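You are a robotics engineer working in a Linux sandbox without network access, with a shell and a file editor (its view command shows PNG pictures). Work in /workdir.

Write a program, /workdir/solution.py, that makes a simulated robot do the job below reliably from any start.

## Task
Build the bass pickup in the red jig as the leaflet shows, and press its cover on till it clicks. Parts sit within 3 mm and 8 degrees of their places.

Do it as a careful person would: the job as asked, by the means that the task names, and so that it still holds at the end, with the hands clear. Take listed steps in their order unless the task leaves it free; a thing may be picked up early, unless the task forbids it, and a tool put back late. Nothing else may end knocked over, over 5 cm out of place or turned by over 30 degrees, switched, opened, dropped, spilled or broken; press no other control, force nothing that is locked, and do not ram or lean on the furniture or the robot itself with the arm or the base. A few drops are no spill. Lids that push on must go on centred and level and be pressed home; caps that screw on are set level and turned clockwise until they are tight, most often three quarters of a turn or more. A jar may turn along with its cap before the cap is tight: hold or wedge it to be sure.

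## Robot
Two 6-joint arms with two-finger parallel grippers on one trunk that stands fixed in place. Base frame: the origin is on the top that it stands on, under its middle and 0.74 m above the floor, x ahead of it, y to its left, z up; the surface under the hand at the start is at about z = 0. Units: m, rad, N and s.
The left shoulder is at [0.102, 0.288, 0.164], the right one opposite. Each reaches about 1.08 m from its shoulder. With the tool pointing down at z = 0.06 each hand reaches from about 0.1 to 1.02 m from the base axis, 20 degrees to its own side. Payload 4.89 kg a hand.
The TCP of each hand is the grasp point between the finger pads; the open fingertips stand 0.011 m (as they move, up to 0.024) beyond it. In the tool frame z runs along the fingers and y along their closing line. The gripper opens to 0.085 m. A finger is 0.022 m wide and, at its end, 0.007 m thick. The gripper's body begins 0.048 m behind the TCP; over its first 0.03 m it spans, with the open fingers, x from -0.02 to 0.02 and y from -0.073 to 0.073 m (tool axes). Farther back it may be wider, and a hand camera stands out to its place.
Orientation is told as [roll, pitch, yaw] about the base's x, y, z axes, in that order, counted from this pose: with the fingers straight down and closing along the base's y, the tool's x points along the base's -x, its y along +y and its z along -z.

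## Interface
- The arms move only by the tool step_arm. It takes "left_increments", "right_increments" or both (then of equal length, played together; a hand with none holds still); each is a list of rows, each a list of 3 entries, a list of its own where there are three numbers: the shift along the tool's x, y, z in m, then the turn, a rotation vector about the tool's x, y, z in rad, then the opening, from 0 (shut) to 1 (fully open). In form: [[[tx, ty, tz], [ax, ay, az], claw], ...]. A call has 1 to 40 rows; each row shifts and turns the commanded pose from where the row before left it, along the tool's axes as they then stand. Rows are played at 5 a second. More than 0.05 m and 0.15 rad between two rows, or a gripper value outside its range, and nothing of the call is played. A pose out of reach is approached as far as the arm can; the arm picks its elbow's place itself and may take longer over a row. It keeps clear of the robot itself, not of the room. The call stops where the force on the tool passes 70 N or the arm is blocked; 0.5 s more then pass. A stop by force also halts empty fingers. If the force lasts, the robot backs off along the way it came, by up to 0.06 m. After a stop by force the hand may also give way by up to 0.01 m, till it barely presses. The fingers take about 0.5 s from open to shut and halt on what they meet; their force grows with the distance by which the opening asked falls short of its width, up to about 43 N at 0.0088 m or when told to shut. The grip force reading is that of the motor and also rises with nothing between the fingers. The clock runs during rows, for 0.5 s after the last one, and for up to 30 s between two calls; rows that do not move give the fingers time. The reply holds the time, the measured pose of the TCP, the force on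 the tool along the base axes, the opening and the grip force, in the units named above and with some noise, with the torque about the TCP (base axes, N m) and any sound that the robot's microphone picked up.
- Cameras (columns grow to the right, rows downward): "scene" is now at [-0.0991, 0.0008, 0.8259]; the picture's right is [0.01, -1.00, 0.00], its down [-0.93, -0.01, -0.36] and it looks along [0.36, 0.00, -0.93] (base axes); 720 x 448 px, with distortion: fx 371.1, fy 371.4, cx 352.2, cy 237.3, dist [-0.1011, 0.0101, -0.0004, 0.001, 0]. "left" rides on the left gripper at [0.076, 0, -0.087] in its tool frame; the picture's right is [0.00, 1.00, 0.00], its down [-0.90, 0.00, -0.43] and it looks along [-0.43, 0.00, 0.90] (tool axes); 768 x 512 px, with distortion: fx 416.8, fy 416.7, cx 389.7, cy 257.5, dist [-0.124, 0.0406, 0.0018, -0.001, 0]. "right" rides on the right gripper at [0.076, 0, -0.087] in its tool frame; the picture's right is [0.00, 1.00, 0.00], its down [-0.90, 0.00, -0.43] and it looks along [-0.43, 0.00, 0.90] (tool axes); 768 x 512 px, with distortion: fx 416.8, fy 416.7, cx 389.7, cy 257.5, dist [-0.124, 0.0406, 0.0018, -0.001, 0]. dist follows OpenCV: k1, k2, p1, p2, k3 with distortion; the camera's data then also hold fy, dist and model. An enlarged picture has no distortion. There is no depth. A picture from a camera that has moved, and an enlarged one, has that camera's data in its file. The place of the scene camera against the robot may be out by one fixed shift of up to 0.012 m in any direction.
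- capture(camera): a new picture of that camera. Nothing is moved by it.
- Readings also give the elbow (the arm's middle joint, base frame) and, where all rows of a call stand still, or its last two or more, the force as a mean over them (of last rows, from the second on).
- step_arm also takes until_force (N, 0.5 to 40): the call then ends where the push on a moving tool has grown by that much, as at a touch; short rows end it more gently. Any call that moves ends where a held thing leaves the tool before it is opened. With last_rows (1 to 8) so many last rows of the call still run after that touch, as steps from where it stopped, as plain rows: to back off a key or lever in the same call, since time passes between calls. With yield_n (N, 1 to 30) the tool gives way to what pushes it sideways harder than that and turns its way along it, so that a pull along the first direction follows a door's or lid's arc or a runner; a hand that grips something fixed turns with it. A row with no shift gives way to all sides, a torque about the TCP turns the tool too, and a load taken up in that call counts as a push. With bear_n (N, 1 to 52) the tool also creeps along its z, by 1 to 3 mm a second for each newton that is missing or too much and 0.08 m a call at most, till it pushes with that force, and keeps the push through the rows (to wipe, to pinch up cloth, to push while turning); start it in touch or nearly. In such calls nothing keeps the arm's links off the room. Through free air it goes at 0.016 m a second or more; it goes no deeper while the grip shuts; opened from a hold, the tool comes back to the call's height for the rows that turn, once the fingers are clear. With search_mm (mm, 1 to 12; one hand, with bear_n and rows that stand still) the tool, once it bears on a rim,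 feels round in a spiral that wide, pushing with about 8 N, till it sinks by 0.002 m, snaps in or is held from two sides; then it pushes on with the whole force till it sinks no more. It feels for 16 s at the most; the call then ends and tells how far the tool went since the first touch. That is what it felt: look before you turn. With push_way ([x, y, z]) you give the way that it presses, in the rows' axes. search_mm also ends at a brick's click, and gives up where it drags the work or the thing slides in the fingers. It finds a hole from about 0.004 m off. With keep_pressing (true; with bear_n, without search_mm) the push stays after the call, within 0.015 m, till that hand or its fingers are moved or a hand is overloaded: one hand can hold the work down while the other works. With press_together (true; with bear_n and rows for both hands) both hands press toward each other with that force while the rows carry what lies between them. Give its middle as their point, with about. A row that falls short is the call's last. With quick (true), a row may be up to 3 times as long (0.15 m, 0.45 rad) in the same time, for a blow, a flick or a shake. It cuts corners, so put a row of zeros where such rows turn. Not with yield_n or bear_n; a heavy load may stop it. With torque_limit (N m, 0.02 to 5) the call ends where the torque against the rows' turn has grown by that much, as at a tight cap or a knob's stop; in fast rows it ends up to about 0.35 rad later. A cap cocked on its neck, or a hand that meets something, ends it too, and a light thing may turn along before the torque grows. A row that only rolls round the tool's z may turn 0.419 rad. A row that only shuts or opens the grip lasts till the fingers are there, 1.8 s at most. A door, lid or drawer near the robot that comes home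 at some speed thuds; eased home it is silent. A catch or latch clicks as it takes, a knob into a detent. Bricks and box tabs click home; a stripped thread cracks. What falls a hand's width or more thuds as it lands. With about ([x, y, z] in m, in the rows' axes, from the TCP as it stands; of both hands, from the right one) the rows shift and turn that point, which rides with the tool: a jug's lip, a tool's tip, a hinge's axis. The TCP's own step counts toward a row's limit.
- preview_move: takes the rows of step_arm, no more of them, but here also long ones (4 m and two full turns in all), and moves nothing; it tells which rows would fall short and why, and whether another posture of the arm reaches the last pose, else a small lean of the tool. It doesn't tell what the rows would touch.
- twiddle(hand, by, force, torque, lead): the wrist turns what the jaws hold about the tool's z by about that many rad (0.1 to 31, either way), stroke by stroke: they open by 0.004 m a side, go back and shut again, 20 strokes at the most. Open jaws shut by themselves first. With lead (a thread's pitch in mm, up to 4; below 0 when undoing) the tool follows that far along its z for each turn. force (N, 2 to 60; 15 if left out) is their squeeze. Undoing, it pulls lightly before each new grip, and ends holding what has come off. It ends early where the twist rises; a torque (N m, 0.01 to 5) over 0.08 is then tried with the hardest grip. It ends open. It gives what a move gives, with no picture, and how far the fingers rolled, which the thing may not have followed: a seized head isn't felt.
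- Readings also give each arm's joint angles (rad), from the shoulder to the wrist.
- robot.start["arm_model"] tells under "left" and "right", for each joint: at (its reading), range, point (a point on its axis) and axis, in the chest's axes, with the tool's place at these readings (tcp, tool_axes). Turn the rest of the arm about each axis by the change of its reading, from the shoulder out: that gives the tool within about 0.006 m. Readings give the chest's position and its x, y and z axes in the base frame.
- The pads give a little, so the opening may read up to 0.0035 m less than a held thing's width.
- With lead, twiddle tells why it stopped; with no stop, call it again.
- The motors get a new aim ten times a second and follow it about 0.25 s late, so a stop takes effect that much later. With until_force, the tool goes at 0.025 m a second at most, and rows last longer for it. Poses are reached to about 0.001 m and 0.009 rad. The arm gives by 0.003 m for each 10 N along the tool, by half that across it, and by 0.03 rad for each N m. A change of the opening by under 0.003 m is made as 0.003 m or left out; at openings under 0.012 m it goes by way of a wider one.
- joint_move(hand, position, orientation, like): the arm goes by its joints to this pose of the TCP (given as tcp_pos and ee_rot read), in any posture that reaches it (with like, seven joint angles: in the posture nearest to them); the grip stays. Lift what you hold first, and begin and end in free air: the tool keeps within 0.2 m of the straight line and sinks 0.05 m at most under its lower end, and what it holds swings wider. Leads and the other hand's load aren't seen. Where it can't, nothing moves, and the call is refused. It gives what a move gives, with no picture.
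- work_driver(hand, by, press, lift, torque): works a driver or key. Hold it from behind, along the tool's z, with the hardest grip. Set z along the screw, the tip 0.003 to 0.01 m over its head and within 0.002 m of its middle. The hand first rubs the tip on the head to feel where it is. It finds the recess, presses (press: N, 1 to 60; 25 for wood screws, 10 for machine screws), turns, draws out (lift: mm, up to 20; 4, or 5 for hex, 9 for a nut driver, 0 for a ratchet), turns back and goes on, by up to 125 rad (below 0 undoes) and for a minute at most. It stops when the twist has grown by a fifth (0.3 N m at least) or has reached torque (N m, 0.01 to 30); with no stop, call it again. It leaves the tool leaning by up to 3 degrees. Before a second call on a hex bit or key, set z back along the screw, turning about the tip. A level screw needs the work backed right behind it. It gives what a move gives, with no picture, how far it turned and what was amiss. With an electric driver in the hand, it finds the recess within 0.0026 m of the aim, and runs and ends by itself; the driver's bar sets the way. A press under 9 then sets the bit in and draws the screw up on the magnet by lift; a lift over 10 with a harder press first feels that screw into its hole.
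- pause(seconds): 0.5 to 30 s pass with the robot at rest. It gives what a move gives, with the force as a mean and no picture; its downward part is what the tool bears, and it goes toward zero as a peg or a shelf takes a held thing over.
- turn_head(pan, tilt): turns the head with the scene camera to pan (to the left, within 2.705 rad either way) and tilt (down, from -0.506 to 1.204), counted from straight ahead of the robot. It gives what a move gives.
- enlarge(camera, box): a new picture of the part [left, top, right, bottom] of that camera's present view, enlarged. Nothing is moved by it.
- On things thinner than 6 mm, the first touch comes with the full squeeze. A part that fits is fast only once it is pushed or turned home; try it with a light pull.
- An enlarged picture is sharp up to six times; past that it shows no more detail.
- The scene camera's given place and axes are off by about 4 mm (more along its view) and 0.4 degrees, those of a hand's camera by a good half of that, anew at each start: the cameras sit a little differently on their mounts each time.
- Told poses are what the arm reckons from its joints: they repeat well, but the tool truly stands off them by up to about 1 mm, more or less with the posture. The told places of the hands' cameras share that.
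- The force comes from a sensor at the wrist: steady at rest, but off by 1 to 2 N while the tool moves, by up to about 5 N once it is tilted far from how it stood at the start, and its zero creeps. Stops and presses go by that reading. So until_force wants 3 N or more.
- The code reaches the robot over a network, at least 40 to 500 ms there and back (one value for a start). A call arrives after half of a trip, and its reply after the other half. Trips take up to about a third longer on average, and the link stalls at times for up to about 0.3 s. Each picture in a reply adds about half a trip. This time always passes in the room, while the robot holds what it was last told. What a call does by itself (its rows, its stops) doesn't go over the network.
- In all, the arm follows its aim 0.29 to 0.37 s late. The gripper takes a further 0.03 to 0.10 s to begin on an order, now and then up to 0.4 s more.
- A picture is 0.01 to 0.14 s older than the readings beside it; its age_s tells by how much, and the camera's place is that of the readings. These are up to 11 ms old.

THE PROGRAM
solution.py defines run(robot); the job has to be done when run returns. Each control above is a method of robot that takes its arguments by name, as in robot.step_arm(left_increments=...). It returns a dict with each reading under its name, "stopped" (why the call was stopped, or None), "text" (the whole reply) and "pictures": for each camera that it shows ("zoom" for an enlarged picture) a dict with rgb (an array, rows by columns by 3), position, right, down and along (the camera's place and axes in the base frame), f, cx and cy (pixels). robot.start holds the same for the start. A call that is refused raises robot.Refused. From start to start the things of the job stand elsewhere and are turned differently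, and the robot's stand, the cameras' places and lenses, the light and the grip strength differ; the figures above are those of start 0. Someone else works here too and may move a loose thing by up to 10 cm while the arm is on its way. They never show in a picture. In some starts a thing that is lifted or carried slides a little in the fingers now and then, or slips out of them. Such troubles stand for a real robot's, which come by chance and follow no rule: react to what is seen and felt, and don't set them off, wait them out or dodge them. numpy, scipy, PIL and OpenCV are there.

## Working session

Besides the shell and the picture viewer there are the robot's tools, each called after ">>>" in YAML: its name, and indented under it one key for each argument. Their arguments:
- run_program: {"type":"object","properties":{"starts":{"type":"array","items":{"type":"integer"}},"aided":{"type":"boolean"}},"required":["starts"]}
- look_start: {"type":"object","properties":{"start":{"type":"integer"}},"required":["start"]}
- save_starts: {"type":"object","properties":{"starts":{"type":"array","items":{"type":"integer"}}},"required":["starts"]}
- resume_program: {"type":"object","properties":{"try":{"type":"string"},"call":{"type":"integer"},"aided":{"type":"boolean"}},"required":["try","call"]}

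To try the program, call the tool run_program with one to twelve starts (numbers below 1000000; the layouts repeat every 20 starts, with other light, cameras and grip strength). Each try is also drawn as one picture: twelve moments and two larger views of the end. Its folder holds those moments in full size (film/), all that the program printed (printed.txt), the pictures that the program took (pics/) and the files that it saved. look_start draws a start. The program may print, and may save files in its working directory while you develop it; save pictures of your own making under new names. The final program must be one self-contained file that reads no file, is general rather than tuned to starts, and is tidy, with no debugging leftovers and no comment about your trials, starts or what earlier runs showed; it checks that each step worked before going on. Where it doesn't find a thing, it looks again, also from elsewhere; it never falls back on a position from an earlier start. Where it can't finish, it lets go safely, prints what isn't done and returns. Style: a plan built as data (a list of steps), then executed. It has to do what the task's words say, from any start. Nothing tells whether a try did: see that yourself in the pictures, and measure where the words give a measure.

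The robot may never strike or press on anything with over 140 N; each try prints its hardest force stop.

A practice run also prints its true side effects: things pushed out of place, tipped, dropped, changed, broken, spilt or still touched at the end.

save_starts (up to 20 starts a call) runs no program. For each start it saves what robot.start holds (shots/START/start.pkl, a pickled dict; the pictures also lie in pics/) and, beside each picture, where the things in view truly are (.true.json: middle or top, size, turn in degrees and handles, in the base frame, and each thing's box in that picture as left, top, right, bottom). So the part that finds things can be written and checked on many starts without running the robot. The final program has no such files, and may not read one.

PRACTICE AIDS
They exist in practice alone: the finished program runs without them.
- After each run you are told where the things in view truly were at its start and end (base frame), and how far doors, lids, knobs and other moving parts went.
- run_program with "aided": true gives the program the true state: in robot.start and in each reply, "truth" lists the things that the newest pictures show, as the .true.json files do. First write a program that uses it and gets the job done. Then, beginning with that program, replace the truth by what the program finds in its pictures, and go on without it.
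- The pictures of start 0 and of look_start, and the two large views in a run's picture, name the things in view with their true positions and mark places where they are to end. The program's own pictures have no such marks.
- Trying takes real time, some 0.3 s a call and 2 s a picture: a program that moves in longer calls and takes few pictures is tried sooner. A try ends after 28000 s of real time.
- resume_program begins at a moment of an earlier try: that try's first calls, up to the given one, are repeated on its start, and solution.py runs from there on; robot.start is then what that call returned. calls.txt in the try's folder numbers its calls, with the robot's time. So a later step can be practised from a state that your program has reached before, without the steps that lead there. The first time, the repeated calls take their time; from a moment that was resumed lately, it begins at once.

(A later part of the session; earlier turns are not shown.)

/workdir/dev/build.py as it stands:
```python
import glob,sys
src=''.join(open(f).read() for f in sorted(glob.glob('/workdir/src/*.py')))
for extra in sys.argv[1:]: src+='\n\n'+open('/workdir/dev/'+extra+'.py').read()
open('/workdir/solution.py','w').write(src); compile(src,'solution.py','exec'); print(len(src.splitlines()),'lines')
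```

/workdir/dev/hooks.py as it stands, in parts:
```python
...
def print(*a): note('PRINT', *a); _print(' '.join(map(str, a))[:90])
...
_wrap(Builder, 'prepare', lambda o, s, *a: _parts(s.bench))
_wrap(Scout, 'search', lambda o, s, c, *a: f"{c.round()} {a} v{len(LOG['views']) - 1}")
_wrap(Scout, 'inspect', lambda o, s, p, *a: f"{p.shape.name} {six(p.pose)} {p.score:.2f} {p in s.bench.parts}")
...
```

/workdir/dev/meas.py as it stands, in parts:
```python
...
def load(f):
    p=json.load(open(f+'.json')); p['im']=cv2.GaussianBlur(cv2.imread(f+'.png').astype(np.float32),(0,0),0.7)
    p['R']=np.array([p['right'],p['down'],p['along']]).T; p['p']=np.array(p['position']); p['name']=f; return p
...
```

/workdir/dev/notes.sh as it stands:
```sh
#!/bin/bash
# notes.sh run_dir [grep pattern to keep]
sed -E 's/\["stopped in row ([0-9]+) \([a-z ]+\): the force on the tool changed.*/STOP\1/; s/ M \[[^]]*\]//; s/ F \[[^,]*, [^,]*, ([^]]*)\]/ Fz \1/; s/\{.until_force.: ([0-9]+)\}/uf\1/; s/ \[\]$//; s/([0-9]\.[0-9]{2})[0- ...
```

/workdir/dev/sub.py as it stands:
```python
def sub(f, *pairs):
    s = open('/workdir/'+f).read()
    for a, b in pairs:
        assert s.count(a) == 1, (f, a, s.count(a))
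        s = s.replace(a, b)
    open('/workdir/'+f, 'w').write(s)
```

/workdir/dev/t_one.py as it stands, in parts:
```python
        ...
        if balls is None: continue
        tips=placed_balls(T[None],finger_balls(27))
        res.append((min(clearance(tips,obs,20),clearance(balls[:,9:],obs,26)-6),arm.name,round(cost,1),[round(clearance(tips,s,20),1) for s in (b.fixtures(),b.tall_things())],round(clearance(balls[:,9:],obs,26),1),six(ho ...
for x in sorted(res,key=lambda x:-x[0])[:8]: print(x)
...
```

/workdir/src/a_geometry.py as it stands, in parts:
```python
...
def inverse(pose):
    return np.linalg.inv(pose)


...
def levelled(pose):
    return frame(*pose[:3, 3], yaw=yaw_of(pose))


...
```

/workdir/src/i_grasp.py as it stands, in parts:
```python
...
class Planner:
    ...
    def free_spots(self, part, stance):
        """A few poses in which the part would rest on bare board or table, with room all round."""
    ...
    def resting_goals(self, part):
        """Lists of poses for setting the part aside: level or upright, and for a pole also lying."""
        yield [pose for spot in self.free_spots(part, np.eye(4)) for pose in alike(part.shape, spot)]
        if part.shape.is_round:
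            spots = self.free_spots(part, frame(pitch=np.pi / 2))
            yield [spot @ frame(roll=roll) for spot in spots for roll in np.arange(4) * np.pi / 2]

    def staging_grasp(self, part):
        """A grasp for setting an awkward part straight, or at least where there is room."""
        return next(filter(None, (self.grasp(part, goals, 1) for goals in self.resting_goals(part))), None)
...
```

```bash
cd /workdir; export OMP_NUM_THREADS=1 OPENBLAS_NUM_THREADS=1; sed -i '/^ims=\[\]/,$d' dev/t_one.py; sed -i 's/finger_balls(27)/finger_balls(round(w+4))/; s/\[:8\]/[:10]/; s/round(clearance(tips,s,20),1)/float(round(clearance(tips,s,20),1))/; s/res.append((min(/res.append((round(w,1),) and (min(/' dev/t_one.py; python3 dev/t_one.py | cut -c1-190 | sed 's/np.float64//g'
```

```text
jig [229.63  39.94  16.    89.96   0.     0.  ] leaflet [376.79  89.08  -0.94  89.87   0.     0.  ]
[ 259.24 -135.18   14.95   89.78   -0.     -0.  ] [-175.1   -29.72   -1.05   -0.19   -0.     -0.  ] [-224.51  117.06   15.89   -0.1    -0.     -0.  ] 0.8668940118337367
[351.02  57.63  11.18  84.37   3.64  23.85] [  17.77 -121.38   -4.82   -5.59    3.64   23.85] [-31.5   25.71  12.12  -5.5    3.64  23.85] 0.820822876258759
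[(array([352.,  58.,  12.]), 27), (array([ 260., -135.,   15.]), 0)]
((1.207622081194362), 'left', 26.2, [1.2, 4.7], 26, array([-14.,   9.,  21.,   5., -10., 156.]))
((1.207622081194362), 'right', 26.2, [1.2, 4.7], 26, array([-14.,   9.,  21.,   5., -10., 156.]))
((1.207622081194362), 'left', 26.2, [1.2, 4.7], 26, array([ -14.,    9.,   21., -175.,   10., -156.]))
((1.207622081194362), 'right', 26.2, [1.2, 4.7], 26, array([ -14.,    9.,   21., -175.,   10., -156.]))
((1.1993823125751497), 'left', 26.2, [1.2, 3.3], 26, array([ -26.,    9.,   21.,  175.,  -10., -156.]))
((1.1993823125751497), 'right', 26.2, [1.2, 3.3], 26, array([ -26.,    9.,   21.,  175.,  -10., -156.]))
((1.1993823125751426), 'left', 26.2, [1.2, 3.3], 26, array([-26.,   9.,  21.,  -5.,  10., 156.]))
((1.1993823125751426), 'right', 26.2, [1.2, 3.3], 26, array([-26.,   9.,  21.,  -5.,  10., 156.]))
((1.1923545537494853), 'left', 27.2, [1.2, 5.0], 26, array([-19.,  10.,  21.,  10., -21., 154.]))
((1.1923545537494853), 'right', 27.2, [1.2, 5.0], 26, array([-19.,  10.,  21.,  10., -21., 154.]))
```

```bash
cd /workdir; export OMP_NUM_THREADS=1 OPENBLAS_NUM_THREADS=1; PYTHONPATH=dev python3 - <<'E'
from sub import sub
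sub('src/i_grasp.py',
('''level or upright, and for a pole also lying."""''', '''level or upright, else lying if a pole, else as tipped as it is."""'''),
('''for roll in np.arange(4) * np.pi / 2]
''', '''for roll in np.arange(4) * np.pi / 2]
        else:
            yield self.free_spots(part, inverse(levelled(part.pose)) @ part.pose)
'''))
E
python3 dev/t_plan.py 33; python3 dev/build.py hooks
```

```text
33: base(l w27+12 t0 o40 h0.0) spac(l w10+12 t11 o11 h0.0) spac(l w10+12 t46 o8 h0.0) coilS(l w26+8 t8 o9 h0.0) pole(r w10+12 t11 o0 h10) pole(r w10+12 t23 o5 h10) pole(r w10+12 t11 o5 h10) pole(r w10+12 t11 o0 h10) pole(r w10+12 t11 o0 h10) [no pole] 35s
1744 lines
```

>>> run_program:
  starts: [13,7,4,5,6,8,15,16,19,2]

```text
start 13: the program ran to its end; ended at 942 s after 493 calls; force stops 0; side effects: none; picture: runs/018_start13/film.png
truly, at the start (base frame, m): brass baseplate middle [0.225, 0.215, 0.027], turned -90.0 degrees; maple spacer middle [0.142, 0.265, 0.02], turned -90.0 degrees; maple spacer middle [0.142, 0.22, 0.02], turned -90.0 degrees; alnico bar middle [0.14, 0.15, 0.02], turned -90.0 degrees; wound coil middle [0.352, 0.058, 0.012], turned 85.0 degrees; wound coil middle [0.26, -0.135, 0.015], turned -90.0 degrees; pole piece middle [0.164, -0.008, 0.02], turned 28.0 degrees; pole piece middle [0.179, -0.243, 0.011], turned 46.0 degrees; pole piece middle [0.086, -0.048, 0.011], turned 21.0 degrees; pole piece middle [0.128, -0.035, 0.02], turned -84.0 degrees; pole piece middle [0.147, -0.244, 0.011], turned 152.0 degrees; pole piece middle [0.094, -0.236, 0.011], turned 167.0 degrees; pickup cover middle [0.312, 0.215, 0.02], turned -90.0 degrees; pickup leaflet middle [0.475, 0.09, 0.133], turned -90.0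 degrees; yellow duster middle [0.332, -0.408, 0.022], its own corners [[0.454, -0.389, 0.021], [0.392, -0.414, 0.0], [0.224, -0.392, 0.002], [0.199, -0.414, 0.025]], 20% lying open; orange t-shirt middle [0.379, 0.483, 0.037], its own corners (two of the hem, then the upper outer ends) [[0.388, 0.566, 0.002], [0.405, 0.475, 0.002], [0.277, 0.465, 0.001], [0.453, 0.54, 0.001]], the middle of its top edge [0.315, 0.387, 0.002], 17% lying open
truly, at the end (base frame, m): brass baseplate middle [0.231, 0.04, 0.03], turned -90.0 degrees; wound coil middle [0.243, 0.04, 0.035], turned 90.0 degrees; wound coil middle [0.219, 0.04, 0.035], turned -90.0 degrees; pole piece middle [0.145, -0.305, 0.005], turned -103.0 degrees; pickup cover middle [0.312, 0.215, 0.02], turned -90.0 degrees; pickup jig middle [0.23, 0.04, 0.016], turned -90.0 degrees; pickup job board middle [0.23, 0.04, 0.009], turned -90.0 degrees; yellow duster middle [0.332, -0.408, 0.022], its own corners [[0.454, -0.389, 0.021], [0.392, -0.414, 0.0], [0.224, -0.392, 0.002], [0.199, -0.414, 0.025]], 20% lying open
pole piece 4 into the front coil: the pole piece slipped out
elf.search(carried(bench.board, (x, y, 0)), lean=lean)
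    ~~~~~~~~~~~^^^^^^^^^^^^^^^^^^^^^^^^^^^^^^^^^^^^^^^^^^^^
  File "solution.py", line 1712, in g
    if say: note(name, say(out, *a, **k))
                       ~~~^^^^^^^^^^^^^^
TypeError: <lambda>() got an unexpected keyword argument 'lean'

start 7: the program ran to its end; ended at 887 s after 563 calls; force stops 0; side effects: none; picture: runs/018_start7/film.png
truly, at the start (base frame, m): brass baseplate middle [0.225, 0.265, 0.027], turned -90.0 degrees; alnico bar middle [0.14, 0.2, 0.02], turned -90.0 degrees; wound coil middle [0.353, -0.118, 0.014], turned 1.0 degrees; wound coil middle [0.258, -0.129, 0.015], turned 89.0 degrees; pole piece middle [0.183, -0.196, 0.011], turned 157.0 degrees; pole piece middle [0.116, -0.181, 0.005], turned 180.0 degrees; pole piece middle [0.152, -0.182, 0.005], turned -180.0 degrees; pole piece middle [0.128, -0.198, 0.011], turned 74.0 degrees; pickup cover middle [0.312, 0.249, 0.02], turned -114.0 degrees; orange t-shirt middle [0.379, 0.532, 0.037], its own corners (two of the hem, then the upper outer ends) [[0.388, 0.616, 0.002], [0.405, 0.524, 0.002], [0.278, 0.515, 0.001], [0.453, 0.59, 0.001]], the middle of its top edge [0.316, 0.437, 0.002], 17% lying open; pickup leaflet middle [0.479, 0.176, 0.133], turned -92.0 degrees; yellow duster middle [0.332, -0.358, 0.022], its own corners [[0.454, -0.339, 0.021], [0.392, -0.365, 0.0], [0.224, -0.343, 0.002], [0.199, -0.364, 0.025]], 20% lying open
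truly, at the end (base frame, m): brass baseplate middle [0.231, 0.077, 0.032], turned -90.0 degrees; maple spacer middle [0.311, 0.07, 0.012], turned -180.0 degrees; maple spacer middle [0.23, 0.05, 0.028], turned -89.0 degrees; alnico bar middle [0.14, 0.2, 0.02], turned -90.0 degrees; wound coil middle [0.353, -0.118, 0.014], turned 1.0 degrees; wound coil middle [0.258, -0.129, 0.015], turned 89.0 degrees; pole piece middle [0.183, -0.196, 0.011], turned 157.0 degrees; pole piece middle [0.116, -0.181, 0.005], turned 180.0 degrees; pole piece middle [0.147, 0.056, 0.02], turned -68.0 degrees; pole piece middle [0.152, -0.182, 0.005], turned -180.0 degrees; pole piece middle [0.128, -0.198, 0.011], turned 74.0 degrees; pickup cover middle [0.312, 0.249, 0.02], turned -114.0 degrees; yellow duster middle [0.332, -0.358, 0.022], its own corners [[0.454, -0.339, 0.021], [0.392, -0.365, 0.0], [0.224, -0.343, 0.002], [0.199, -0.364, 0.025]], 20% lying open; pickup leaflet middle [0.479, 0.176, 0.133], turned -92.0 degrees
right spacer onto its pins: the spacer is not home
right spacer onto its pins: the spacer does not enter
right spacer onto its pins: the spacer does not enter
right spacer onto its pins: the spacer does not enter
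right spacer onto its pins: the spacer does not enter
right spacer onto its pins: the spacer is not home
right spacer onto its pins: the fingers met something on their way to the spacer
right spacer onto its pins: the fingers met something on their way to the spacer
Giving up: 8 attempts have failed.
Not done: right spacer onto its pins; alnico bar between the ribs; front coil onto its pin

start 4: the program ran to its end; ended at 960 s after 498 calls; force stops 0; side effects: none; picture: runs/018_start4/film.png
truly, at the start (base frame, m): brass baseplate middle [0.325, 0.215, 0.027], turned -90.0 degrees; maple spacer middle [0.242, 0.265, 0.02], turned -90.0 degrees; maple spacer middle [0.242, 0.22, 0.02], turned -90.0 degrees; alnico bar middle [0.24, 0.15, 0.02], turned -90.0 degrees; wound coil middle [0.458, -0.18, 0.011], turned -103.0 degrees; wound coil middle [0.36, -0.135, 0.015], turned -90.0 degrees; pole piece middle [0.19, -0.321, 0.011], turned 35.0 degrees; pole piece middle [0.271, -0.232, 0.005], turned 180.0 degrees; pickup cover middle [0.412, 0.215, 0.02], turned -90.0 degrees; pickup leaflet middle [0.593, 0.171, 0.133], turned -91.0 degrees; yellow duster middle [0.432, -0.408, 0.022], its own corners [[0.554, -0.389, 0.021], [0.492, -0.415, 0.0], [0.324, -0.393, 0.002], [0.299, -0.414, 0.025]], 20% lying open; pickup jig middle [0.33, 0.04, 0.016], turned -90.0 degrees; pickup job board middle [0.33, 0.04, 0.009], turned -90.0 degrees; orange t-shirt middle [0.479, 0.482, 0.037], its own corners (two of the hem, then the upper outer ends) [[0.488, 0.566, 0.002], [0.505, 0.474, 0.002], [0.378, 0.465, 0.001], [0.553, 0.54, 0.001]], the middle of its top edge [0.416, 0.387, 0.002], 17% lying open
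truly, at the end (base frame, m): brass baseplate middle [0.33, 0.04, 0.03], turned -90.0 degrees; wound coil middle [0.342, 0.04, 0.035], turned -90.0 degrees; wound coil middle [0.318, 0.04, 0.035], turned -90.0 degrees; pole piece middle [0.271, -0.232, 0.005], turned 180.0 degrees; pickup cover middle [0.412, 0.215, 0.02], turned -90.0 degrees; pickup jig middle [0.33, 0.04, 0.016], turned -90.0 degrees; pickup job board middle [0.33, 0.04, 0.009], turned -90.0 degrees; yellow duster middle [0.432, -0.408, 0.022], its own corners [[0.554, -0.389, 0.021], [0.492, -0.415, 0.0], [0.324, -0.393, 0.002], [0.299, -0.414, 0.025]], 20% lying open; pickup leaflet middle [0.593, 0.171, 0.133], turned -91.0 degrees
baseplate into the jig: the baseplate is not home
elf.search(carried(bench.board, (x, y, 0)), lean=lean)
    ~~~~~~~~~~~^^^^^^^^^^^^^^^^^^^^^^^^^^^^^^^^^^^^^^^^^^^^
  File "solution.py", line 1712, in g
    if say: note(name, say(out, *a, **k))
                       ~~~^^^^^^^^^^^^^^
TypeError: <lambda>() got an unexpected keyword argument 'lean'

start 5: the program ran to its end; ended at 819 s after 478 calls; force stops 0; side effects: none; picture: runs/018_start5/film.png
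truly, at the start (base frame, m): brass baseplate middle [0.325, 0.215, 0.027], turned -90.0 degrees; maple spacer middle [0.242, 0.265, 0.02], turned -90.0 degrees; maple spacer middle [0.242, 0.22, 0.02], turned -90.0 degrees; alnico bar middle [0.24, 0.15, 0.02], turned -90.0 degrees; wound coil middle [0.339, -0.123, 0.015], turned 84.0 degrees; wound coil middle [0.501, -0.18, 0.006], turned 137.0 degrees; pole piece middle [0.252, 0.002, 0.02], turned -15.0 degrees; pole piece middle [0.221, 0.013, 0.02], turned 91.0 degrees; pole piece middle [0.246, -0.029, 0.02], turned 60.0 degrees; pole piece middle [0.14, -0.14, 0.011], turned -105.0 degrees; pickup cover middle [0.412, 0.215, 0.02], turned -90.0 degrees; pickup leaflet middle [0.562, 0.089, 0.133], turned -90.0 degrees; yellow duster middle [0.432, -0.408, 0.022], its own corners [[0.554, -0.389, 0.021], [0.492, -0.415, 0.0], [0.324, -0.393, 0.002], [0.299, -0.414, 0.025]], 20% lying open; pickup jig middle [0.33, 0.04, 0.016], turned -90.0 degrees; pickup job board middle [0.33, 0.04, 0.009], turned -90.0 degrees; orange t-shirt middle [0.479, 0.482, 0.037], its own corners (two of the hem, then the upper outer ends) [[0.488, 0.566, 0.002], [0.505, 0.474, 0.002], [0.378, 0.465, 0.001], [0.553, 0.54, 0.001]], the middle of its top edge [0.416, 0.387, 0.002], 17% lying open
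truly, at the end (base frame, m): brass baseplate middle [0.33, 0.039, 0.03], turned -90.0 degrees; wound coil middle [0.318, 0.039, 0.035], turned 90.0 degrees; wound coil middle [0.342, 0.04, 0.035], turned 90.0 degrees; pickup cover middle [0.412, 0.215, 0.02], turned -90.0 degrees; pickup jig middle [0.33, 0.04, 0.016], turned -90.0 degrees; pickup job board middle [0.33, 0.04, 0.009], turned -90.0 degrees; yellow duster middle [0.432, -0.408, 0.022], its own corners [[0.554, -0.389, 0.021], [0.492, -0.415, 0.0], [0.324, -0.393, 0.002], [0.299, -0.414, 0.025]], 20% lying open; pickup leaflet middle [0.562, 0.089, 0.133], turned -90.0 degrees
elf.search(carried(bench.board, (x, y, 0)), lean=lean)
    ~~~~~~~~~~~^^^^^^^^^^^^^^^^^^^^^^^^^^^^^^^^^^^^^^^^^^^^
  File "solution.py", line 1712, in g
    if say: note(name, say(out, *a, **k))
                       ~~~^^^^^^^^^^^^^^
TypeError: <lambda>() got an unexpected keyword argument 'lean'

start 6: the program ran to its end; ended at 778 s after 500 calls; force stops 0; side effects: none; picture: runs/018_start6/film.png
truly, at the start (base frame, m): brass baseplate middle [0.327, 0.192, 0.027], turned -113.0 degrees; maple spacer middle [0.242, 0.265, 0.02], turned -90.0 degrees; maple spacer middle [0.242, 0.22, 0.02], turned -90.0 degrees; alnico bar middle [0.24, 0.15, 0.02], turned -90.0 degrees; wound coil middle [0.415, -0.135, 0.015], turned -90.0 degrees; wound coil middle [0.348, -0.178, 0.015], turned -69.0 degrees; pole piece middle [0.174, 0.006, 0.011], turned 167.0 degrees; pole piece middle [0.145, -0.003, 0.011], turned -137.0 degrees; pole piece middle [0.219, -0.132, 0.02], turned 130.0 degrees; pole piece middle [0.319, -0.058, 0.02], turned 161.0 degrees; pole piece middle [0.273, -0.08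, 0.02], turned -73.0 degrees; pole piece middle [0.27, -0.277, 0.011], turned 143.0 degrees; pickup cover middle [0.412, 0.215, 0.02], turned -90.0 degrees; pickup leaflet middle [0.583, 0.121, 0.133], turned -92.0 degrees; yellow duster middle [0.432, -0.408, 0.022], its own corners [[0.554, -0.389, 0.021], [0.492, -0.415, 0.0], [0.324, -0.393, 0.002], [0.299, -0.414, 0.025]], 20% lying open; pickup jig middle [0.33, 0.04, 0.016], turned -90.0 degrees
truly, at the end (base frame, m): brass baseplate middle [0.331, 0.039, 0.03], turned -90.0 degrees; wound coil middle [0.343, 0.039, 0.035], turned -90.0 degrees; wound coil middle [0.319, 0.039, 0.035], turned -90.0 degrees; pole piece middle [0.319, 0.03, 0.034], turned 165.0 degrees; pole piece middle [0.319, 0.049, 0.034], turned 180.0 degrees; pole piece middle [0.343, 0.049, 0.034], turned 154.0 degrees; pole piece middle [0.343, 0.029, 0.034], turned 135.0 degrees; pole piece middle [0.319, 0.01, 0.034], turned 163.0 degrees; pole piece middle [0.342, 0.067, 0.034], turned -75.0 degrees; pole piece middle [0.343, 0.01, 0.034], turned -179.0 degrees; pole piece middle [0.32, 0.068, 0.034], turned 91.0 degrees; pickup cover middle [0.331, 0.039, 0.034], turned -90.0 degrees; orange t-shirt middle [0.479, 0.482, 0.037], its own corners (two of the hem, then the upper outer ends) [[0.488, 0.566, 0.002], [0.505, 0.474, 0.002], [0.378, 0.465, 0.001], [0.553, 0.54, 0.001]], the middle of its top edge [0.416, 0.387, 0.002], 17% lying open; yellow duster middle [0.432, -0.408, 0.022], its own corners [[0.554, -0.389, 0.021], [0.492, -0.415, 0.0], [0.324, -0.393, 0.002], [0.299, -0.414, 0.025]], 20% lying open
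The pickup is built and its cover has clicked home.

start 8: the program ran to its end; ended at 897 s after 496 calls; force stops 0; side effects: none; picture: runs/018_start8/film.png
truly, at the start (base frame, m): brass baseplate middle [0.325, 0.165, 0.027], turned -90.0 degrees; maple spacer middle [0.242, 0.17, 0.02], turned -90.0 degrees; alnico bar middle [0.24, 0.1, 0.02], turned -90.0 degrees; wound coil middle [0.463, -0.218, 0.012], turned -25.0 degrees; wound coil middle [0.34, -0.222, 0.015], turned 102.0 degrees; pickup cover middle [0.425, 0.093, 0.02], turned -85.0 degrees; pickup leaflet middle [0.575, 0.04, 0.133], turned -90.0 degrees; yellow duster middle [0.432, -0.458, 0.022], its own corners [[0.554, -0.439, 0.021], [0.492, -0.464, 0.0], [0.324, -0.442, 0.002], [0.299, -0.464, 0.025]], 20% lying open; pickup jig middle [0.33, -0.01, 0.016], turned -90.0 degrees; pickup job board middle [0.33, -0.01, 0.009], turned -90.0 degrees
truly, at the end (base frame, m): wound coil middle [0.342, -0.011, 0.035], turned -90.0 degrees; pickup cover middle [0.425, 0.093, 0.02], turned -85.0 degrees; pickup jig middle [0.33, -0.01, 0.016], turned -90.0 degrees; pickup job board middle [0.33, -0.01, 0.009], turned -90.0 degrees; yellow duster middle [0.432, -0.458, 0.022], its own corners [[0.554, -0.439, 0.021], [0.492, -0.464, 0.0], [0.324, -0.442, 0.002], [0.299, -0.464, 0.025]], 20% lying open; pickup leaflet middle [0.575, 0.04, 0.133], turned -90.0 degrees
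elf.search(carried(bench.board, (x, y, 0)), lean=lean)
    ~~~~~~~~~~~^^^^^^^^^^^^^^^^^^^^^^^^^^^^^^^^^^^^^^^^^^^^
  File "solution.py", line 1712, in g
    if say: note(name, say(out, *a, **k))
                       ~~~^^^^^^^^^^^^^^
TypeError: <lambda>() got an unexpected keyword argument 'lean'

start 15: the program ran to its end; ended at 1026 s after 530 calls; force stops 0; side effects: none; picture: runs/018_start15/film.png
truly, at the start (base frame, m): brass baseplate middle [0.424, -0.002, 0.019], turned 100.0 degrees; maple spacer middle [0.242, 0.165, 0.02], turned -90.0 degrees; maple spacer middle [0.242, 0.12, 0.02], turned -90.0 degrees; alnico bar middle [0.24, 0.05, 0.02], turned -90.0 degrees; wound coil middle [0.412, -0.208, 0.015], turned -98.0 degrees; wound coil middle [0.36, -0.235, 0.015], turned -90.0 degrees; pole piece middle [0.138, -0.12, 0.011], turned -94.0 degrees; pole piece middle [0.128, -0.195, 0.011], turned -87.0 degrees; pole piece middle [0.275, -0.364, 0.011], turned -151.0 degrees; pole piece middle [0.168, -0.096, 0.011], turned -174.0 degrees; pole piece middle [0.234, -0.142, 0.02], turned -175.0 degrees; pole piece middle [0.276, -0.284, 0.02], turned -146.0 degrees; pickup cover middle [0.379, 0.118, 0.02], turned -93.0 degrees; pickup leaflet middle [0.575, -0.01, 0.133], turned -90.0 degrees; yellow duster middle [0.432, -0.508, 0.022], its own corners [[0.554, -0.489, 0.021], [0.492, -0.514, 0.0], [0.324, -0.492, 0.002], [0.299, -0.514, 0.025]], 20% lying open; pickup jig middle [0.33, -0.06, 0.016], turned -90.0 degrees
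truly, at the end (base frame, m): brass baseplate middle [0.331, -0.06, 0.03], turned 90.0 degrees; wound coil middle [0.343, -0.06, 0.035], turned -90.0 degrees; wound coil middle [0.319, -0.06, 0.035], turned -90.0 degrees; pole piece middle [0.19, -0.096, 0.005], turned -56.0 degrees; pickup cover middle [0.379, 0.118, 0.02], turned -93.0 degrees; pickup jig middle [0.33, -0.06, 0.016], turned -90.0 degrees; yellow duster middle [0.432, -0.508, 0.022], its own corners [[0.554, -0.489, 0.021], [0.492, -0.514, 0.0], [0.324, -0.492, 0.002], [0.299, -0.514, 0.025]], 20% lying open; pickup job board middle [0.33, -0.06, 0.009], turned -90.0 degrees; pickup leaflet middle [0.575, -0.01, 0.133], turned -90.0 degrees
pole piece 2 into the front coil: the pole piece slipped out
elf.search(carried(bench.board, (x, y, 0)), lean=lean)
    ~~~~~~~~~~~^^^^^^^^^^^^^^^^^^^^^^^^^^^^^^^^^^^^^^^^^^^^
  File "solution.py", line 1712, in g
    if say: note(name, say(out, *a, **k))
                       ~~~^^^^^^^^^^^^^^
TypeError: <lambda>() got an unexpected keyword argument 'lean'

start 16: the program ran to its end; ended at 857 s after 539 calls; force stops 0; side effects: none; picture: runs/018_start16/film.png
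truly, at the start (base frame, m): brass baseplate middle [0.325, 0.215, 0.027], turned -90.0 degrees; maple spacer middle [0.242, 0.265, 0.02], turned -90.0 degrees; maple spacer middle [0.242, 0.22, 0.02], turned -90.0 degrees; alnico bar middle [0.24, 0.15, 0.02], turned -90.0 degrees; wound coil middle [0.415, -0.135, 0.015], turned -90.0 degrees; wound coil middle [0.333, -0.164, 0.015], turned -95.0 degrees; pole piece middle [0.202, -0.216, 0.005], turned -88.0 degrees; pickup cover middle [0.412, 0.215, 0.02], turned -90.0 degrees; pickup leaflet middle [0.572, 0.127, 0.133], turned -87.0 degrees; yellow duster middle [0.432, -0.408, 0.022], its own corners [[0.554, -0.389, 0.021], [0.492, -0.415, 0.0], [0.324, -0.393, 0.002], [0.299, -0.414, 0.025]], 20% lying open; orange t-shirt middle [0.479, 0.482, 0.037], its own corners (two of the hem, then the upper outer ends) [[0.488, 0.566, 0.002], [0.505, 0.474, 0.002], [0.378, 0.465, 0.001], [0.553, 0.54, 0.001]], the middle of its top edge [0.416, 0.387, 0.002], 17% lying open; pickup jig middle [0.33, 0.04, 0.016], turned -90.0 degrees; pickup job board middle [0.33, 0.04, 0.009], turned -90.0 degrees
truly, at the end (base frame, m): brass baseplate middle [0.331, 0.039, 0.03], turned -90.0 degrees; wound coil middle [0.319, 0.039, 0.035], turned -90.0 degrees; wound coil middle [0.342, 0.039, 0.035], turned -90.0 degrees; pole piece middle [0.342, 0.048, 0.034], turned 167.0 degrees; pole piece middle [0.318, 0.011, 0.034], turned 16.0 degrees; pole piece middle [0.319, 0.049, 0.034], turned -44.0 degrees; pole piece middle [0.342, 0.067, 0.034], turned 3.0 degrees; pole piece middle [0.342, 0.011, 0.034], turned 163.0 degrees; pole piece middle [0.319, 0.068, 0.034], turned -120.0 degrees; pole piece middle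 [0.319, 0.03, 0.034], turned 74.0 degrees; pole piece middle [0.342, 0.03, 0.034], turned 130.0 degrees; pickup cover middle [0.331, 0.039, 0.034], turned -89.0 degrees; orange t-shirt middle [0.479, 0.482, 0.037], its own corners (two of the hem, then the upper outer ends) [[0.488, 0.566, 0.002], [0.505, 0.474, 0.002], [0.378, 0.465, 0.001], [0.553, 0.54, 0.001]], the middle of its top edge [0.416, 0.387, 0.002], 17% lying open; yellow duster middle [0.432, -0.408, 0.022], its own corners [[0.554, -0.389, 0.021], [0.492, -0.415, 0.0], [0.324, -0.393, 0.002], [0.299, -0.414, 0.025]], 20% lying open
front coil onto its pins: the fingers met something on their way to the coil
The pickup is built and its cover has clicked home.

start 19: the program did not end by itself; ended at 39 s after 17 calls; force stops 0; side effects: none; picture: runs/018_start19/film.png
truly, at the start (base frame, m): brass baseplate middle [0.275, 0.165, 0.027], turned -90.0 degrees; maple spacer middle [0.192, 0.215, 0.02], turned -90.0 degrees; maple spacer middle [0.192, 0.17, 0.02], turned -90.0 degrees; alnico bar middle [0.19, 0.1, 0.02], turned -90.0 degrees; wound coil middle [0.422, -0.203, 0.012], turned -5.0 degrees; wound coil middle [0.309, -0.148, 0.015], turned -108.0 degrees; pickup cover middle [0.362, 0.165, 0.02], turned -90.0 degrees; pickup leaflet middle [0.543, 0.074, 0.133], turned -94.0 degrees; yellow duster middle [0.382, -0.458, 0.022], its own corners [[0.504, -0.439, 0.021], [0.442, -0.464, 0.0], [0.274, -0.442, 0.002], [0.249, -0.464, 0.025]], 20% lying open; pickup jig middle [0.28, -0.01, 0.016], turned -90.0 degrees
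truly, at the end (base frame, m): brass baseplate middle [0.275, 0.165, 0.027], turned -90.0 degrees; maple spacer middle [0.192, 0.215, 0.02], turned -90.0 degrees; maple spacer middle [0.192, 0.17, 0.02], turned -90.0 degrees; alnico bar middle [0.19, 0.1, 0.02], turned -90.0 degrees; wound coil middle [0.422, -0.203, 0.012], turned -5.0 degrees; wound coil middle [0.309, -0.148, 0.015], turned -108.0 degrees; pole piece middle [0.267, -0.345, 0.011], turned -10.0 degrees; pickup cover middle [0.362, 0.165, 0.02], turned -90.0 degrees; yellow duster middle [0.382, -0.458, 0.022], its own corners [[0.504, -0.439, 0.021], [0.442, -0.464, 0.0], [0.274, -0.442, 0.002], [0.249, -0.464, 0.025]], 20% lying open; pickup leaflet middle [0.543, 0.074, 0.133], turned -94.0 degrees; orange t-shirt middle [0.429, 0.433, 0.037], its own corners (two of the hem, then the upper outer ends) [[0.438, 0.516, 0.002], [0.455, 0.425, 0.002], [0.327, 0.415, 0.001], [0.503, 0.49, 0.001]], the middle of its top edge [0.365, 0.337, 0.002], 17% lying open

start 2: the program ran to its end; ended at 915 s after 518 calls; force stops 0; side effects: none; picture: runs/018_start2/film.png
truly, at the start (base frame, m): brass baseplate middle [0.325, 0.215, 0.027], turned -90.0 degrees; maple spacer middle [0.242, 0.265, 0.02], turned -90.0 degrees; maple spacer middle [0.242, 0.22, 0.02], turned -90.0 degrees; alnico bar middle [0.24, 0.15, 0.02], turned -90.0 degrees; wound coil middle [0.435, -0.093, 0.015], turned 71.0 degrees; wound coil middle [0.372, -0.173, 0.015], turned 74.0 degrees; pickup cover middle [0.412, 0.215, 0.02], turned -90.0 degrees; pickup leaflet middle [0.575, 0.09, 0.133], turned -90.0 degrees; yellow duster middle [0.432, -0.408, 0.022], its own corners [[0.554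, -0.389, 0.021], [0.492, -0.415, 0.0], [0.324, -0.393, 0.002], [0.299, -0.414, 0.025]], 20% lying open; orange t-shirt middle [0.479, 0.482, 0.037], its own corners (two of the hem, then the upper outer ends) [[0.488, 0.566, 0.002], [0.505, 0.474, 0.002], [0.378, 0.465, 0.001], [0.553, 0.54, 0.001]], the middle of its top edge [0.416, 0.387, 0.002], 17% lying open; pickup jig middle [0.33, 0.04, 0.016], turned -90.0 degrees; pickup job board middle [0.33, 0.04, 0.009], turned -90.0 degrees
truly, at the end (base frame, m): brass baseplate middle [0.331, 0.039, 0.03], turned -90.0 degrees; wound coil middle [0.343, 0.039, 0.035], turned 90.0 degrees; wound coil middle [0.319, 0.039, 0.035], turned 90.0 degrees; pole piece middle [0.319, 0.029, 0.034], turned 71.0 degrees; pole piece middle [0.319, 0.068, 0.034], turned -26.0 degrees; pole piece middle [0.343, 0.048, 0.034], turned 105.0 degrees; pole piece middle [0.32, 0.049, 0.034], turned 107.0 degrees; pole piece middle [0.343, 0.011, 0.034], turned 77.0 degrees; pole piece middle [0.319, 0.011, 0.034], turned 130.0 degrees; pole piece middle [0.343, 0.03, 0.034], turned -106.0 degrees; pole piece middle [0.344, 0.068, 0.034], turned 143.0 degrees; pickup cover middle [0.331, 0.039, 0.034], turned -90.0 degrees; orange t-shirt middle [0.479, 0.482, 0.037], its own corners (two of the hem, then the upper outer ends) [[0.488, 0.566, 0.002], [0.505, 0.474, 0.002], [0.378, 0.465, 0.001], [0.553, 0.54, 0.001]], the middle of its top edge [0.416, 0.387, 0.002], 17% lying open; yellow duster middle [0.432, -0.408, 0.022], its own corners [[0.554, -0.389, 0.021], [0.492, -0.415, 0.0], [0.324, -0.393, 0.002], [0.299, -0.414, 0.025]], 20% lying open
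pole piece 3 into the rear coil: the pole piece has slid too far in the fingers
The pickup is built and its cover has clicked home.
```

```bash
cd /workdir; PYTHONPATH=dev python3 - <<'E'
from sub import sub
sub('dev/hooks.py', ('''lambda o, s, c, *a: f"{c.round()} {a} v''', '''lambda o, s, c, *a, **k: f"{c.round()} {a} {k or ''} v'''))
E
ls runs/018_start19 runs/018_start19/pics; cat runs/018_start19/printed.txt; cat runs/018_start19/calls.txt | tr '\n' ';'; echo; W=200 dev/notes.sh runs/018_start7 | sed -n '/STEP baseplate/,$p' | head -90
```

```text
runs/018_start19:
calls.txt
film
film.png
pics
printed.txt
solution.py

runs/018_start19/pics:
000_left.json
000_left.png
000_right.json
000_right.png
000_scene.json
000_scene.png
011_zoom.json
011_zoom.png
015_zoom.json
015_zoom.png
022_zoom.json
022_zoom.png
1 1.3 s step_arm;2 3.8 s step_arm;3 4.2 s preview_move;4 10.6 s step_arm;5 11.0 s preview_move;6 14.6 s step_arm;7 14.9 s preview_move;8 21.4 s step_arm;9 21.8 s enlarge;10 22.5 s preview_move;11 27.2 s step_arm;12 27.5 s enlarge;13 28.0 s preview_move;14 33.0 s step_arm;15 33.4 s preview_move;16 38.1 s step_arm;17 38.5 s enlarge;
 103  201.1 ==== STEP baseplate into the jig
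 109  214.8 approach True v25 baseplate [224.81,266.31,18.34,90.07,-0.03,-0.0] 0.75 left w27 open39 tilt0 hold[-40.0,0.0,28.76]
 111  218.3   call uf4 z 0.0499 Fz 0.6 gap 0.039
 114  223.5 take gap 26.9
 117  227.1   fit 316 v 26 follow_jig jig 0.87 [-0.11,0.48,0.11,-0.02,-0.0,-0.19]
 118  227.1   fit 317 v 27 refit_load baseplate 0.78 [-0.49,0.2,-0.21,0.02,-0.23,-0.03]
 118  227.1   fit 318 v 27 refit_load baseplate 0.78 [-0.52,-0.01,-0.17,0.01,-0.25,-0.09]
 118  227.1   fit 319 v 27 refit_load baseplate 0.77 [-0.27,0.03,-0.46,0.01,-0.13,-0.05]
 118  227.1   fit 320 v 27 refit_load baseplate 0.75 [-1.51,-0.15,0.06,-0.02,0.27,-0.21]
 120  231.5   call uf3 z 0.0501 Fz 0.4 gap 0.0269
 125  241.7   call uf4 z 0.0467 Fz 1.1 gap 0.0221 STOP12
 125  241.7 height_felt 0.5
 128  245.4   fit 321 v 28 follow_jig jig 0.85 [0.22,-0.7,-0.06,-0.04,-0.01,-0.06]
 129  245.4   fit 322 v 29 is_in_seat baseplate's pins 0.68 [0.15,0.31,-0.04,-0.01,0.0,0.36]
 129  245.4 is_in_seat True
 129  245.4 ==== STEP left spacer onto its pins
 133  254.2 approach True v30 spacer [142.24,270.77,20.0,0.17,0.01,-0.0] 0.74 left w10 open22 tilt46 hold[9.66,0.0,22.92]
 135  257.7   call uf4 z 0.0454 Fz -1.7 gap 0.0218
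 138  262.3 take gap 9.6
 141  265.6   fit 328 v 31 follow_jig jig 0.85 [0.46,0.58,0.01,0.0,-0.0,0.02]
 142  265.6   fit 329 v 32 refit_load spacer 0.84 [-0.14,0.66,-0.16,0.01,0.17,-0.01]
 142  265.6   fit 330 v 32 refit_load spacer 0.86 [-0.12,-0.05,-0.2,-0.01,0.21,0.02]
 142  265.6   fit 331 v 32 refit_load spacer 0.87 [-0.14,-0.07,-0.19,-0.01,1.16,0.02]
 142  265.6   fit 332 v 32 refit_load spacer 0.87 [-0.31,-0.06,-0.01,-0.02,1.86,0.04]
 142  265.6   fit 333 v 32 line_up baseplate's pins 0.70 [0.06,-0.38,-0.0,0.0,-0.0,0.09]
 144  269.6   call uf3 z 0.0652 Fz -1.3 gap 0.0096 STOP5
 147  273.8   call uf3 z 0.0652 Fz 0.2 gap 0.0096
 148  275.0   call uf8 z 0.065 Fz -1.4 gap 0.0096 STOP3
 153  285.7   call uf4 z 0.0527 Fz 1.5 gap 0.0067 STOP12
 153  285.7 height_felt 0.22
 156  289.3   fit 334 v 33 follow_jig jig 0.85 [0.11,-0.56,-0.25,0.03,0.06,0.0]
 157  289.3   fit 335 v 34 is_in_seat spacer 0.73 [0.94,-0.07,-0.01,0.0,0.0,-0.06]
 157  289.3 is_in_seat True
 157  289.3 ==== STEP right spacer onto its pins
 159  292.8   PREVIEW left hand would fall short: row 18,20 (row 18: the arm would meet the robot's body; short by 0.012 m and 0.0 rad; no clear posture reaches the last pose from here; it does with t
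 160  292.8   PREVIEW left hand would fall short: row 18,20 (row 18: the arm would meet the robot's body; short by 0.012 m and 0.0 rad; no clear posture reaches the last pose from here; it does with t
 161  292.8   PREVIEW left hand would fall short: row 18 (row 18: the arm would meet the robot's body; short by 0.006 m and 0.0 rad; no clear posture reaches the last pose from here; it does with the 
 161  292.8 approach False v34 spacer [141.5,314.89,20.01,-0.06,0.0,0.0] 0.83 left w46 open58 tilt34 hold[-0.0,-2.92,21.94]
 163  296.0   PREVIEW left hand would fall short: row 19,21 (row 19: the arm would meet the robot's body; short by 0.012 m and 0.0 rad; no clear posture reaches the last pose from here; it does with t
 164  296.0   PREVIEW left hand would fall short: row 19 (row 19: the arm would meet the robot's body; short by 0.006 m and 0.0 rad; no clear posture reaches the last pose from here; it does with the 
 165  296.0   PREVIEW left hand would fall short: row 19,21 (row 19: the arm would meet the robot's body; short by 0.012 m and 0.0 rad; no clear posture reaches the last pose from here; it does with t
 165  296.0 approach False v34 spacer [141.5,314.89,20.01,-0.06,0.0,0.0] 0.83 left w46 open58 tilt34 hold[-0.0,-2.92,21.94]
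 169  304.6 approach True v35 spacer [141.94,315.15,19.85,0.13,-0.0,-0.0] 0.90 left w46 open58 tilt46 hold[-0.0,-7.57,20.89]
 171  308.1   call uf4 z 0.0436 Fz 0.1 gap 0.0576
 174  313.1 take gap 46.1
 177  317.1   fit 344 v 36 follow_jig jig 0.86 [-0.73,-0.06,-0.11,-0.05,-0.0,0.06]
 178  317.1   fit 345 v 37 refit_load spacer 0.86 [0.13,0.15,0.14,0.02,-0.04,-0.03]
 178  317.1   fit 346 v 37 refit_load spacer 0.86 [0.13,0.0,0.14,0.02,-0.04,-0.05]
 178  317.1   fit 347 v 37 refit_load spacer 0.86 [-0.09,0.0,0.47,0.01,0.51,-0.04]
 178  317.1   fit 348 v 37 refit_load spacer 0.79 [0.16,0.0,0.07,0.02,-0.56,-0.05]
 178  317.1   fit 349 v 37 line_up baseplate's pins 0.64 [0.4,-0.52,-0.06,-0.01,0.01,-0.19]
 180  321.1   call uf3 z 0.062 Fz 0.4 gap 0.0461
 181  323.3   call uf8 z 0.0472 Fz 0.5 gap 0.0461
 186  333.1   call uf4 z 0.0621 Fz -1.2 gap 0.0067 STOP8
 186  333.1 height_felt 9.67
 187  338.7   call {'bear_n': 10} z 0.0588 Fz 10.1 gap 0.0064
 189  341.6   call uf4 z 0.0588 Fz 0.1 gap 0.0067 STOP4
 189  341.6 height_felt 6.37
 190  347.1   call {'bear_n': 20} z 0.0586 Fz 18.7 gap 0.0064
 192  349.7   call uf4 z 0.0588 Fz 0.5 gap 0.0067 STOP2
 192  349.7 height_felt 6.37
 194  353.1 confirm SETBACK the spacer is not home
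 194  353.1 PRINT right spacer onto its pins: the spacer is not home
 198  358.5   fit 350 v 38 check_jig jig 0.76 [0.02,-0.27,0.32,0.0,0.0,0.0]
 201  361.5 search [230.  51.  16.] (110,) v39
 205  368.9 approach True v40 spacer [232.81,25.72,25.87,4.18,-0.0,-0.0] 0.83 left w10 open18 tilt0 hold[-6.0,0.0,22.35]
 207  372.3   call uf4 z 0.0509 Fz 0.3 gap 0.0176
 210  376.9 take gap 9.6
 212  378.5   fit 367 v 41 follow_jig jig 0.83 [0.28,0.02,0.0,-0.0,0.02,0.09]
 213  378.5   fit 368 v 42 refit_load spacer 0.73 [-0.03,0.02,0.26,-0.0,0.83,0.01]
 213  378.5   fit 369 v 42 refit_load spacer 0.73 [-0.03,-0.0,0.26,-0.0,0.84,0.03]
 213  378.5   fit 370 v 42 refit_load spacer 0.75 [-0.24,-0.06,0.63,-0.0,0.84,0.07]
 213  378.5   fit 371 v 42 refit_load spacer 0.73 [0.09,0.01,0.1,-0.0,1.25,0.02]
 213  378.5   fit 372 v 42 line_up baseplate's pins 0.28 [-0.46,-0.33,0.01,0.0,-0.0,0.18]
 215  381.7   call uf3 z 0.0696 Fz 1.1 gap 0.0096 STOP3
 218  385.6   call uf3 z 0.0695 Fz 1.0 gap 0.0096 STOP3
 221  389.7   call uf3 z 0.0668 Fz 0.5 gap 0.0096 STOP4
 224  393.8   call uf3 z 0.067 Fz 0.4 gap 0.0096 STOP5
 227  397.6   call uf3 z 0.0688 Fz 0.0 gap 0.0096 STOP3
 230  401.9   call uf3 z 0.0667 Fz 0.6 gap 0.0096 STOP5
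 233  406.1   call uf3 z 0.0667 Fz 0.8 gap 0.0096 STOP5
 236  410.3   call uf3 z 0.0669 Fz 0.7 gap 0.0096 STOP5
 239  414.3   call uf3 z 0.0668 Fz 1.2 gap 0.0096 STOP5
 242  418.4   call uf3 z 0.067 Fz -0.4 gap 0.0096 STOP5
 245  422.1   call uf3 z 0.0696 Fz 0.2 gap 0.0096 STOP3
 248  426.0   call uf3 z 0.0695 Fz 0.0 gap 0.0096 STOP3
 251  430.3   call uf3 z 0.067 Fz 0.5 gap 0.0096 STOP5
 252  431.5 insert SETBACK the spacer does not enter
 252  431.5 PRINT right spacer onto its pins: the spacer does not enter
 256  438.0   fit 373 v 43 refit_load spacer 0.79 [-0.13,0.26,0.03,0.0,0.01,0.0]
```

```bash
cd /workdir; export OMP_NUM_THREADS=1 OPENBLAS_NUM_THREADS=1; free -m | head -2; cat /sys/fs/cgroup/memory.max /sys/fs/cgroup/memory.events 2>/dev/null | tr '\n' ' '; S=600 N=3 python3 dev/show.py runs/018_start7 v36 v37 f349 f346 v38 v40; python3 - <<'E'
import pickle
L=pickle.load(open(f'/workdir/runs/018_start7/log.pkl','rb'))
for n,kw,o in L['calls']:
    if 179<=n<=187:
        s='left'; print(n,kw,o[s+'_tcp_pos'],o[s+'_ee_rot'],o[s+'_finger_gap'],o[s+'_grasp_force'],o[s+'_wrist_force'],(o['stopped'] or '')[:50])
E
```

```text
               total        used        free      shared  buff/cache   available
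Mem:            3984         353        3475          13         382        3630
179 {} [0.2311, 0.0419, 0.0676] [-0.002, 0.798, -1.569] 0.0461 38.7 [1.9, -0.9, 0.1] 
180 {'until_force': 3} [0.2312, 0.042, 0.062] [-0.002, 0.798, -1.569] 0.0461 39.1 [2.6, -1.3, 0.4] 
181 {'until_force': 8} [0.2311, 0.0416, 0.0472] [-0.002, 0.798, -1.569] 0.0461 38.7 [1.7, -1.1, 0.5] 
182 {} [0.2311, 0.0416, 0.0472] [-0.002, 0.798, -1.569] 0.0512 0.0 [2.1, -1.3, 0.1] 
183 {} [0.231, 0.0415, 0.0786] [-0.002, 0.798, -1.567] 0.0512 0.1 [2.3, -1.7, -0.8] 
184 {} [0.231, 0.0415, 0.0785] [-0.002, 0.798, -1.567] 0.0067 0.1 [2.1, -1.5, -1.0] 
185 {} [0.2311, 0.05, 0.0774] [0.0, 0.007, -1.564] 0.0067 0.0 [0.2, -0.9, -0.3] 
186 {'until_force': 4} [0.2309, 0.0506, 0.0621] [0.0, 0.008, -1.564] 0.0067 0.1 [-0.5, -0.4, -1.2] stopped in row 8 (left hand): the force on the too
187 {'bear_n': 10} [0.2315, 0.0498, 0.0588] [0.005, 0.0, -1.564] 0.0064 0.1 [1.3, -0.6, 10.1] 
```

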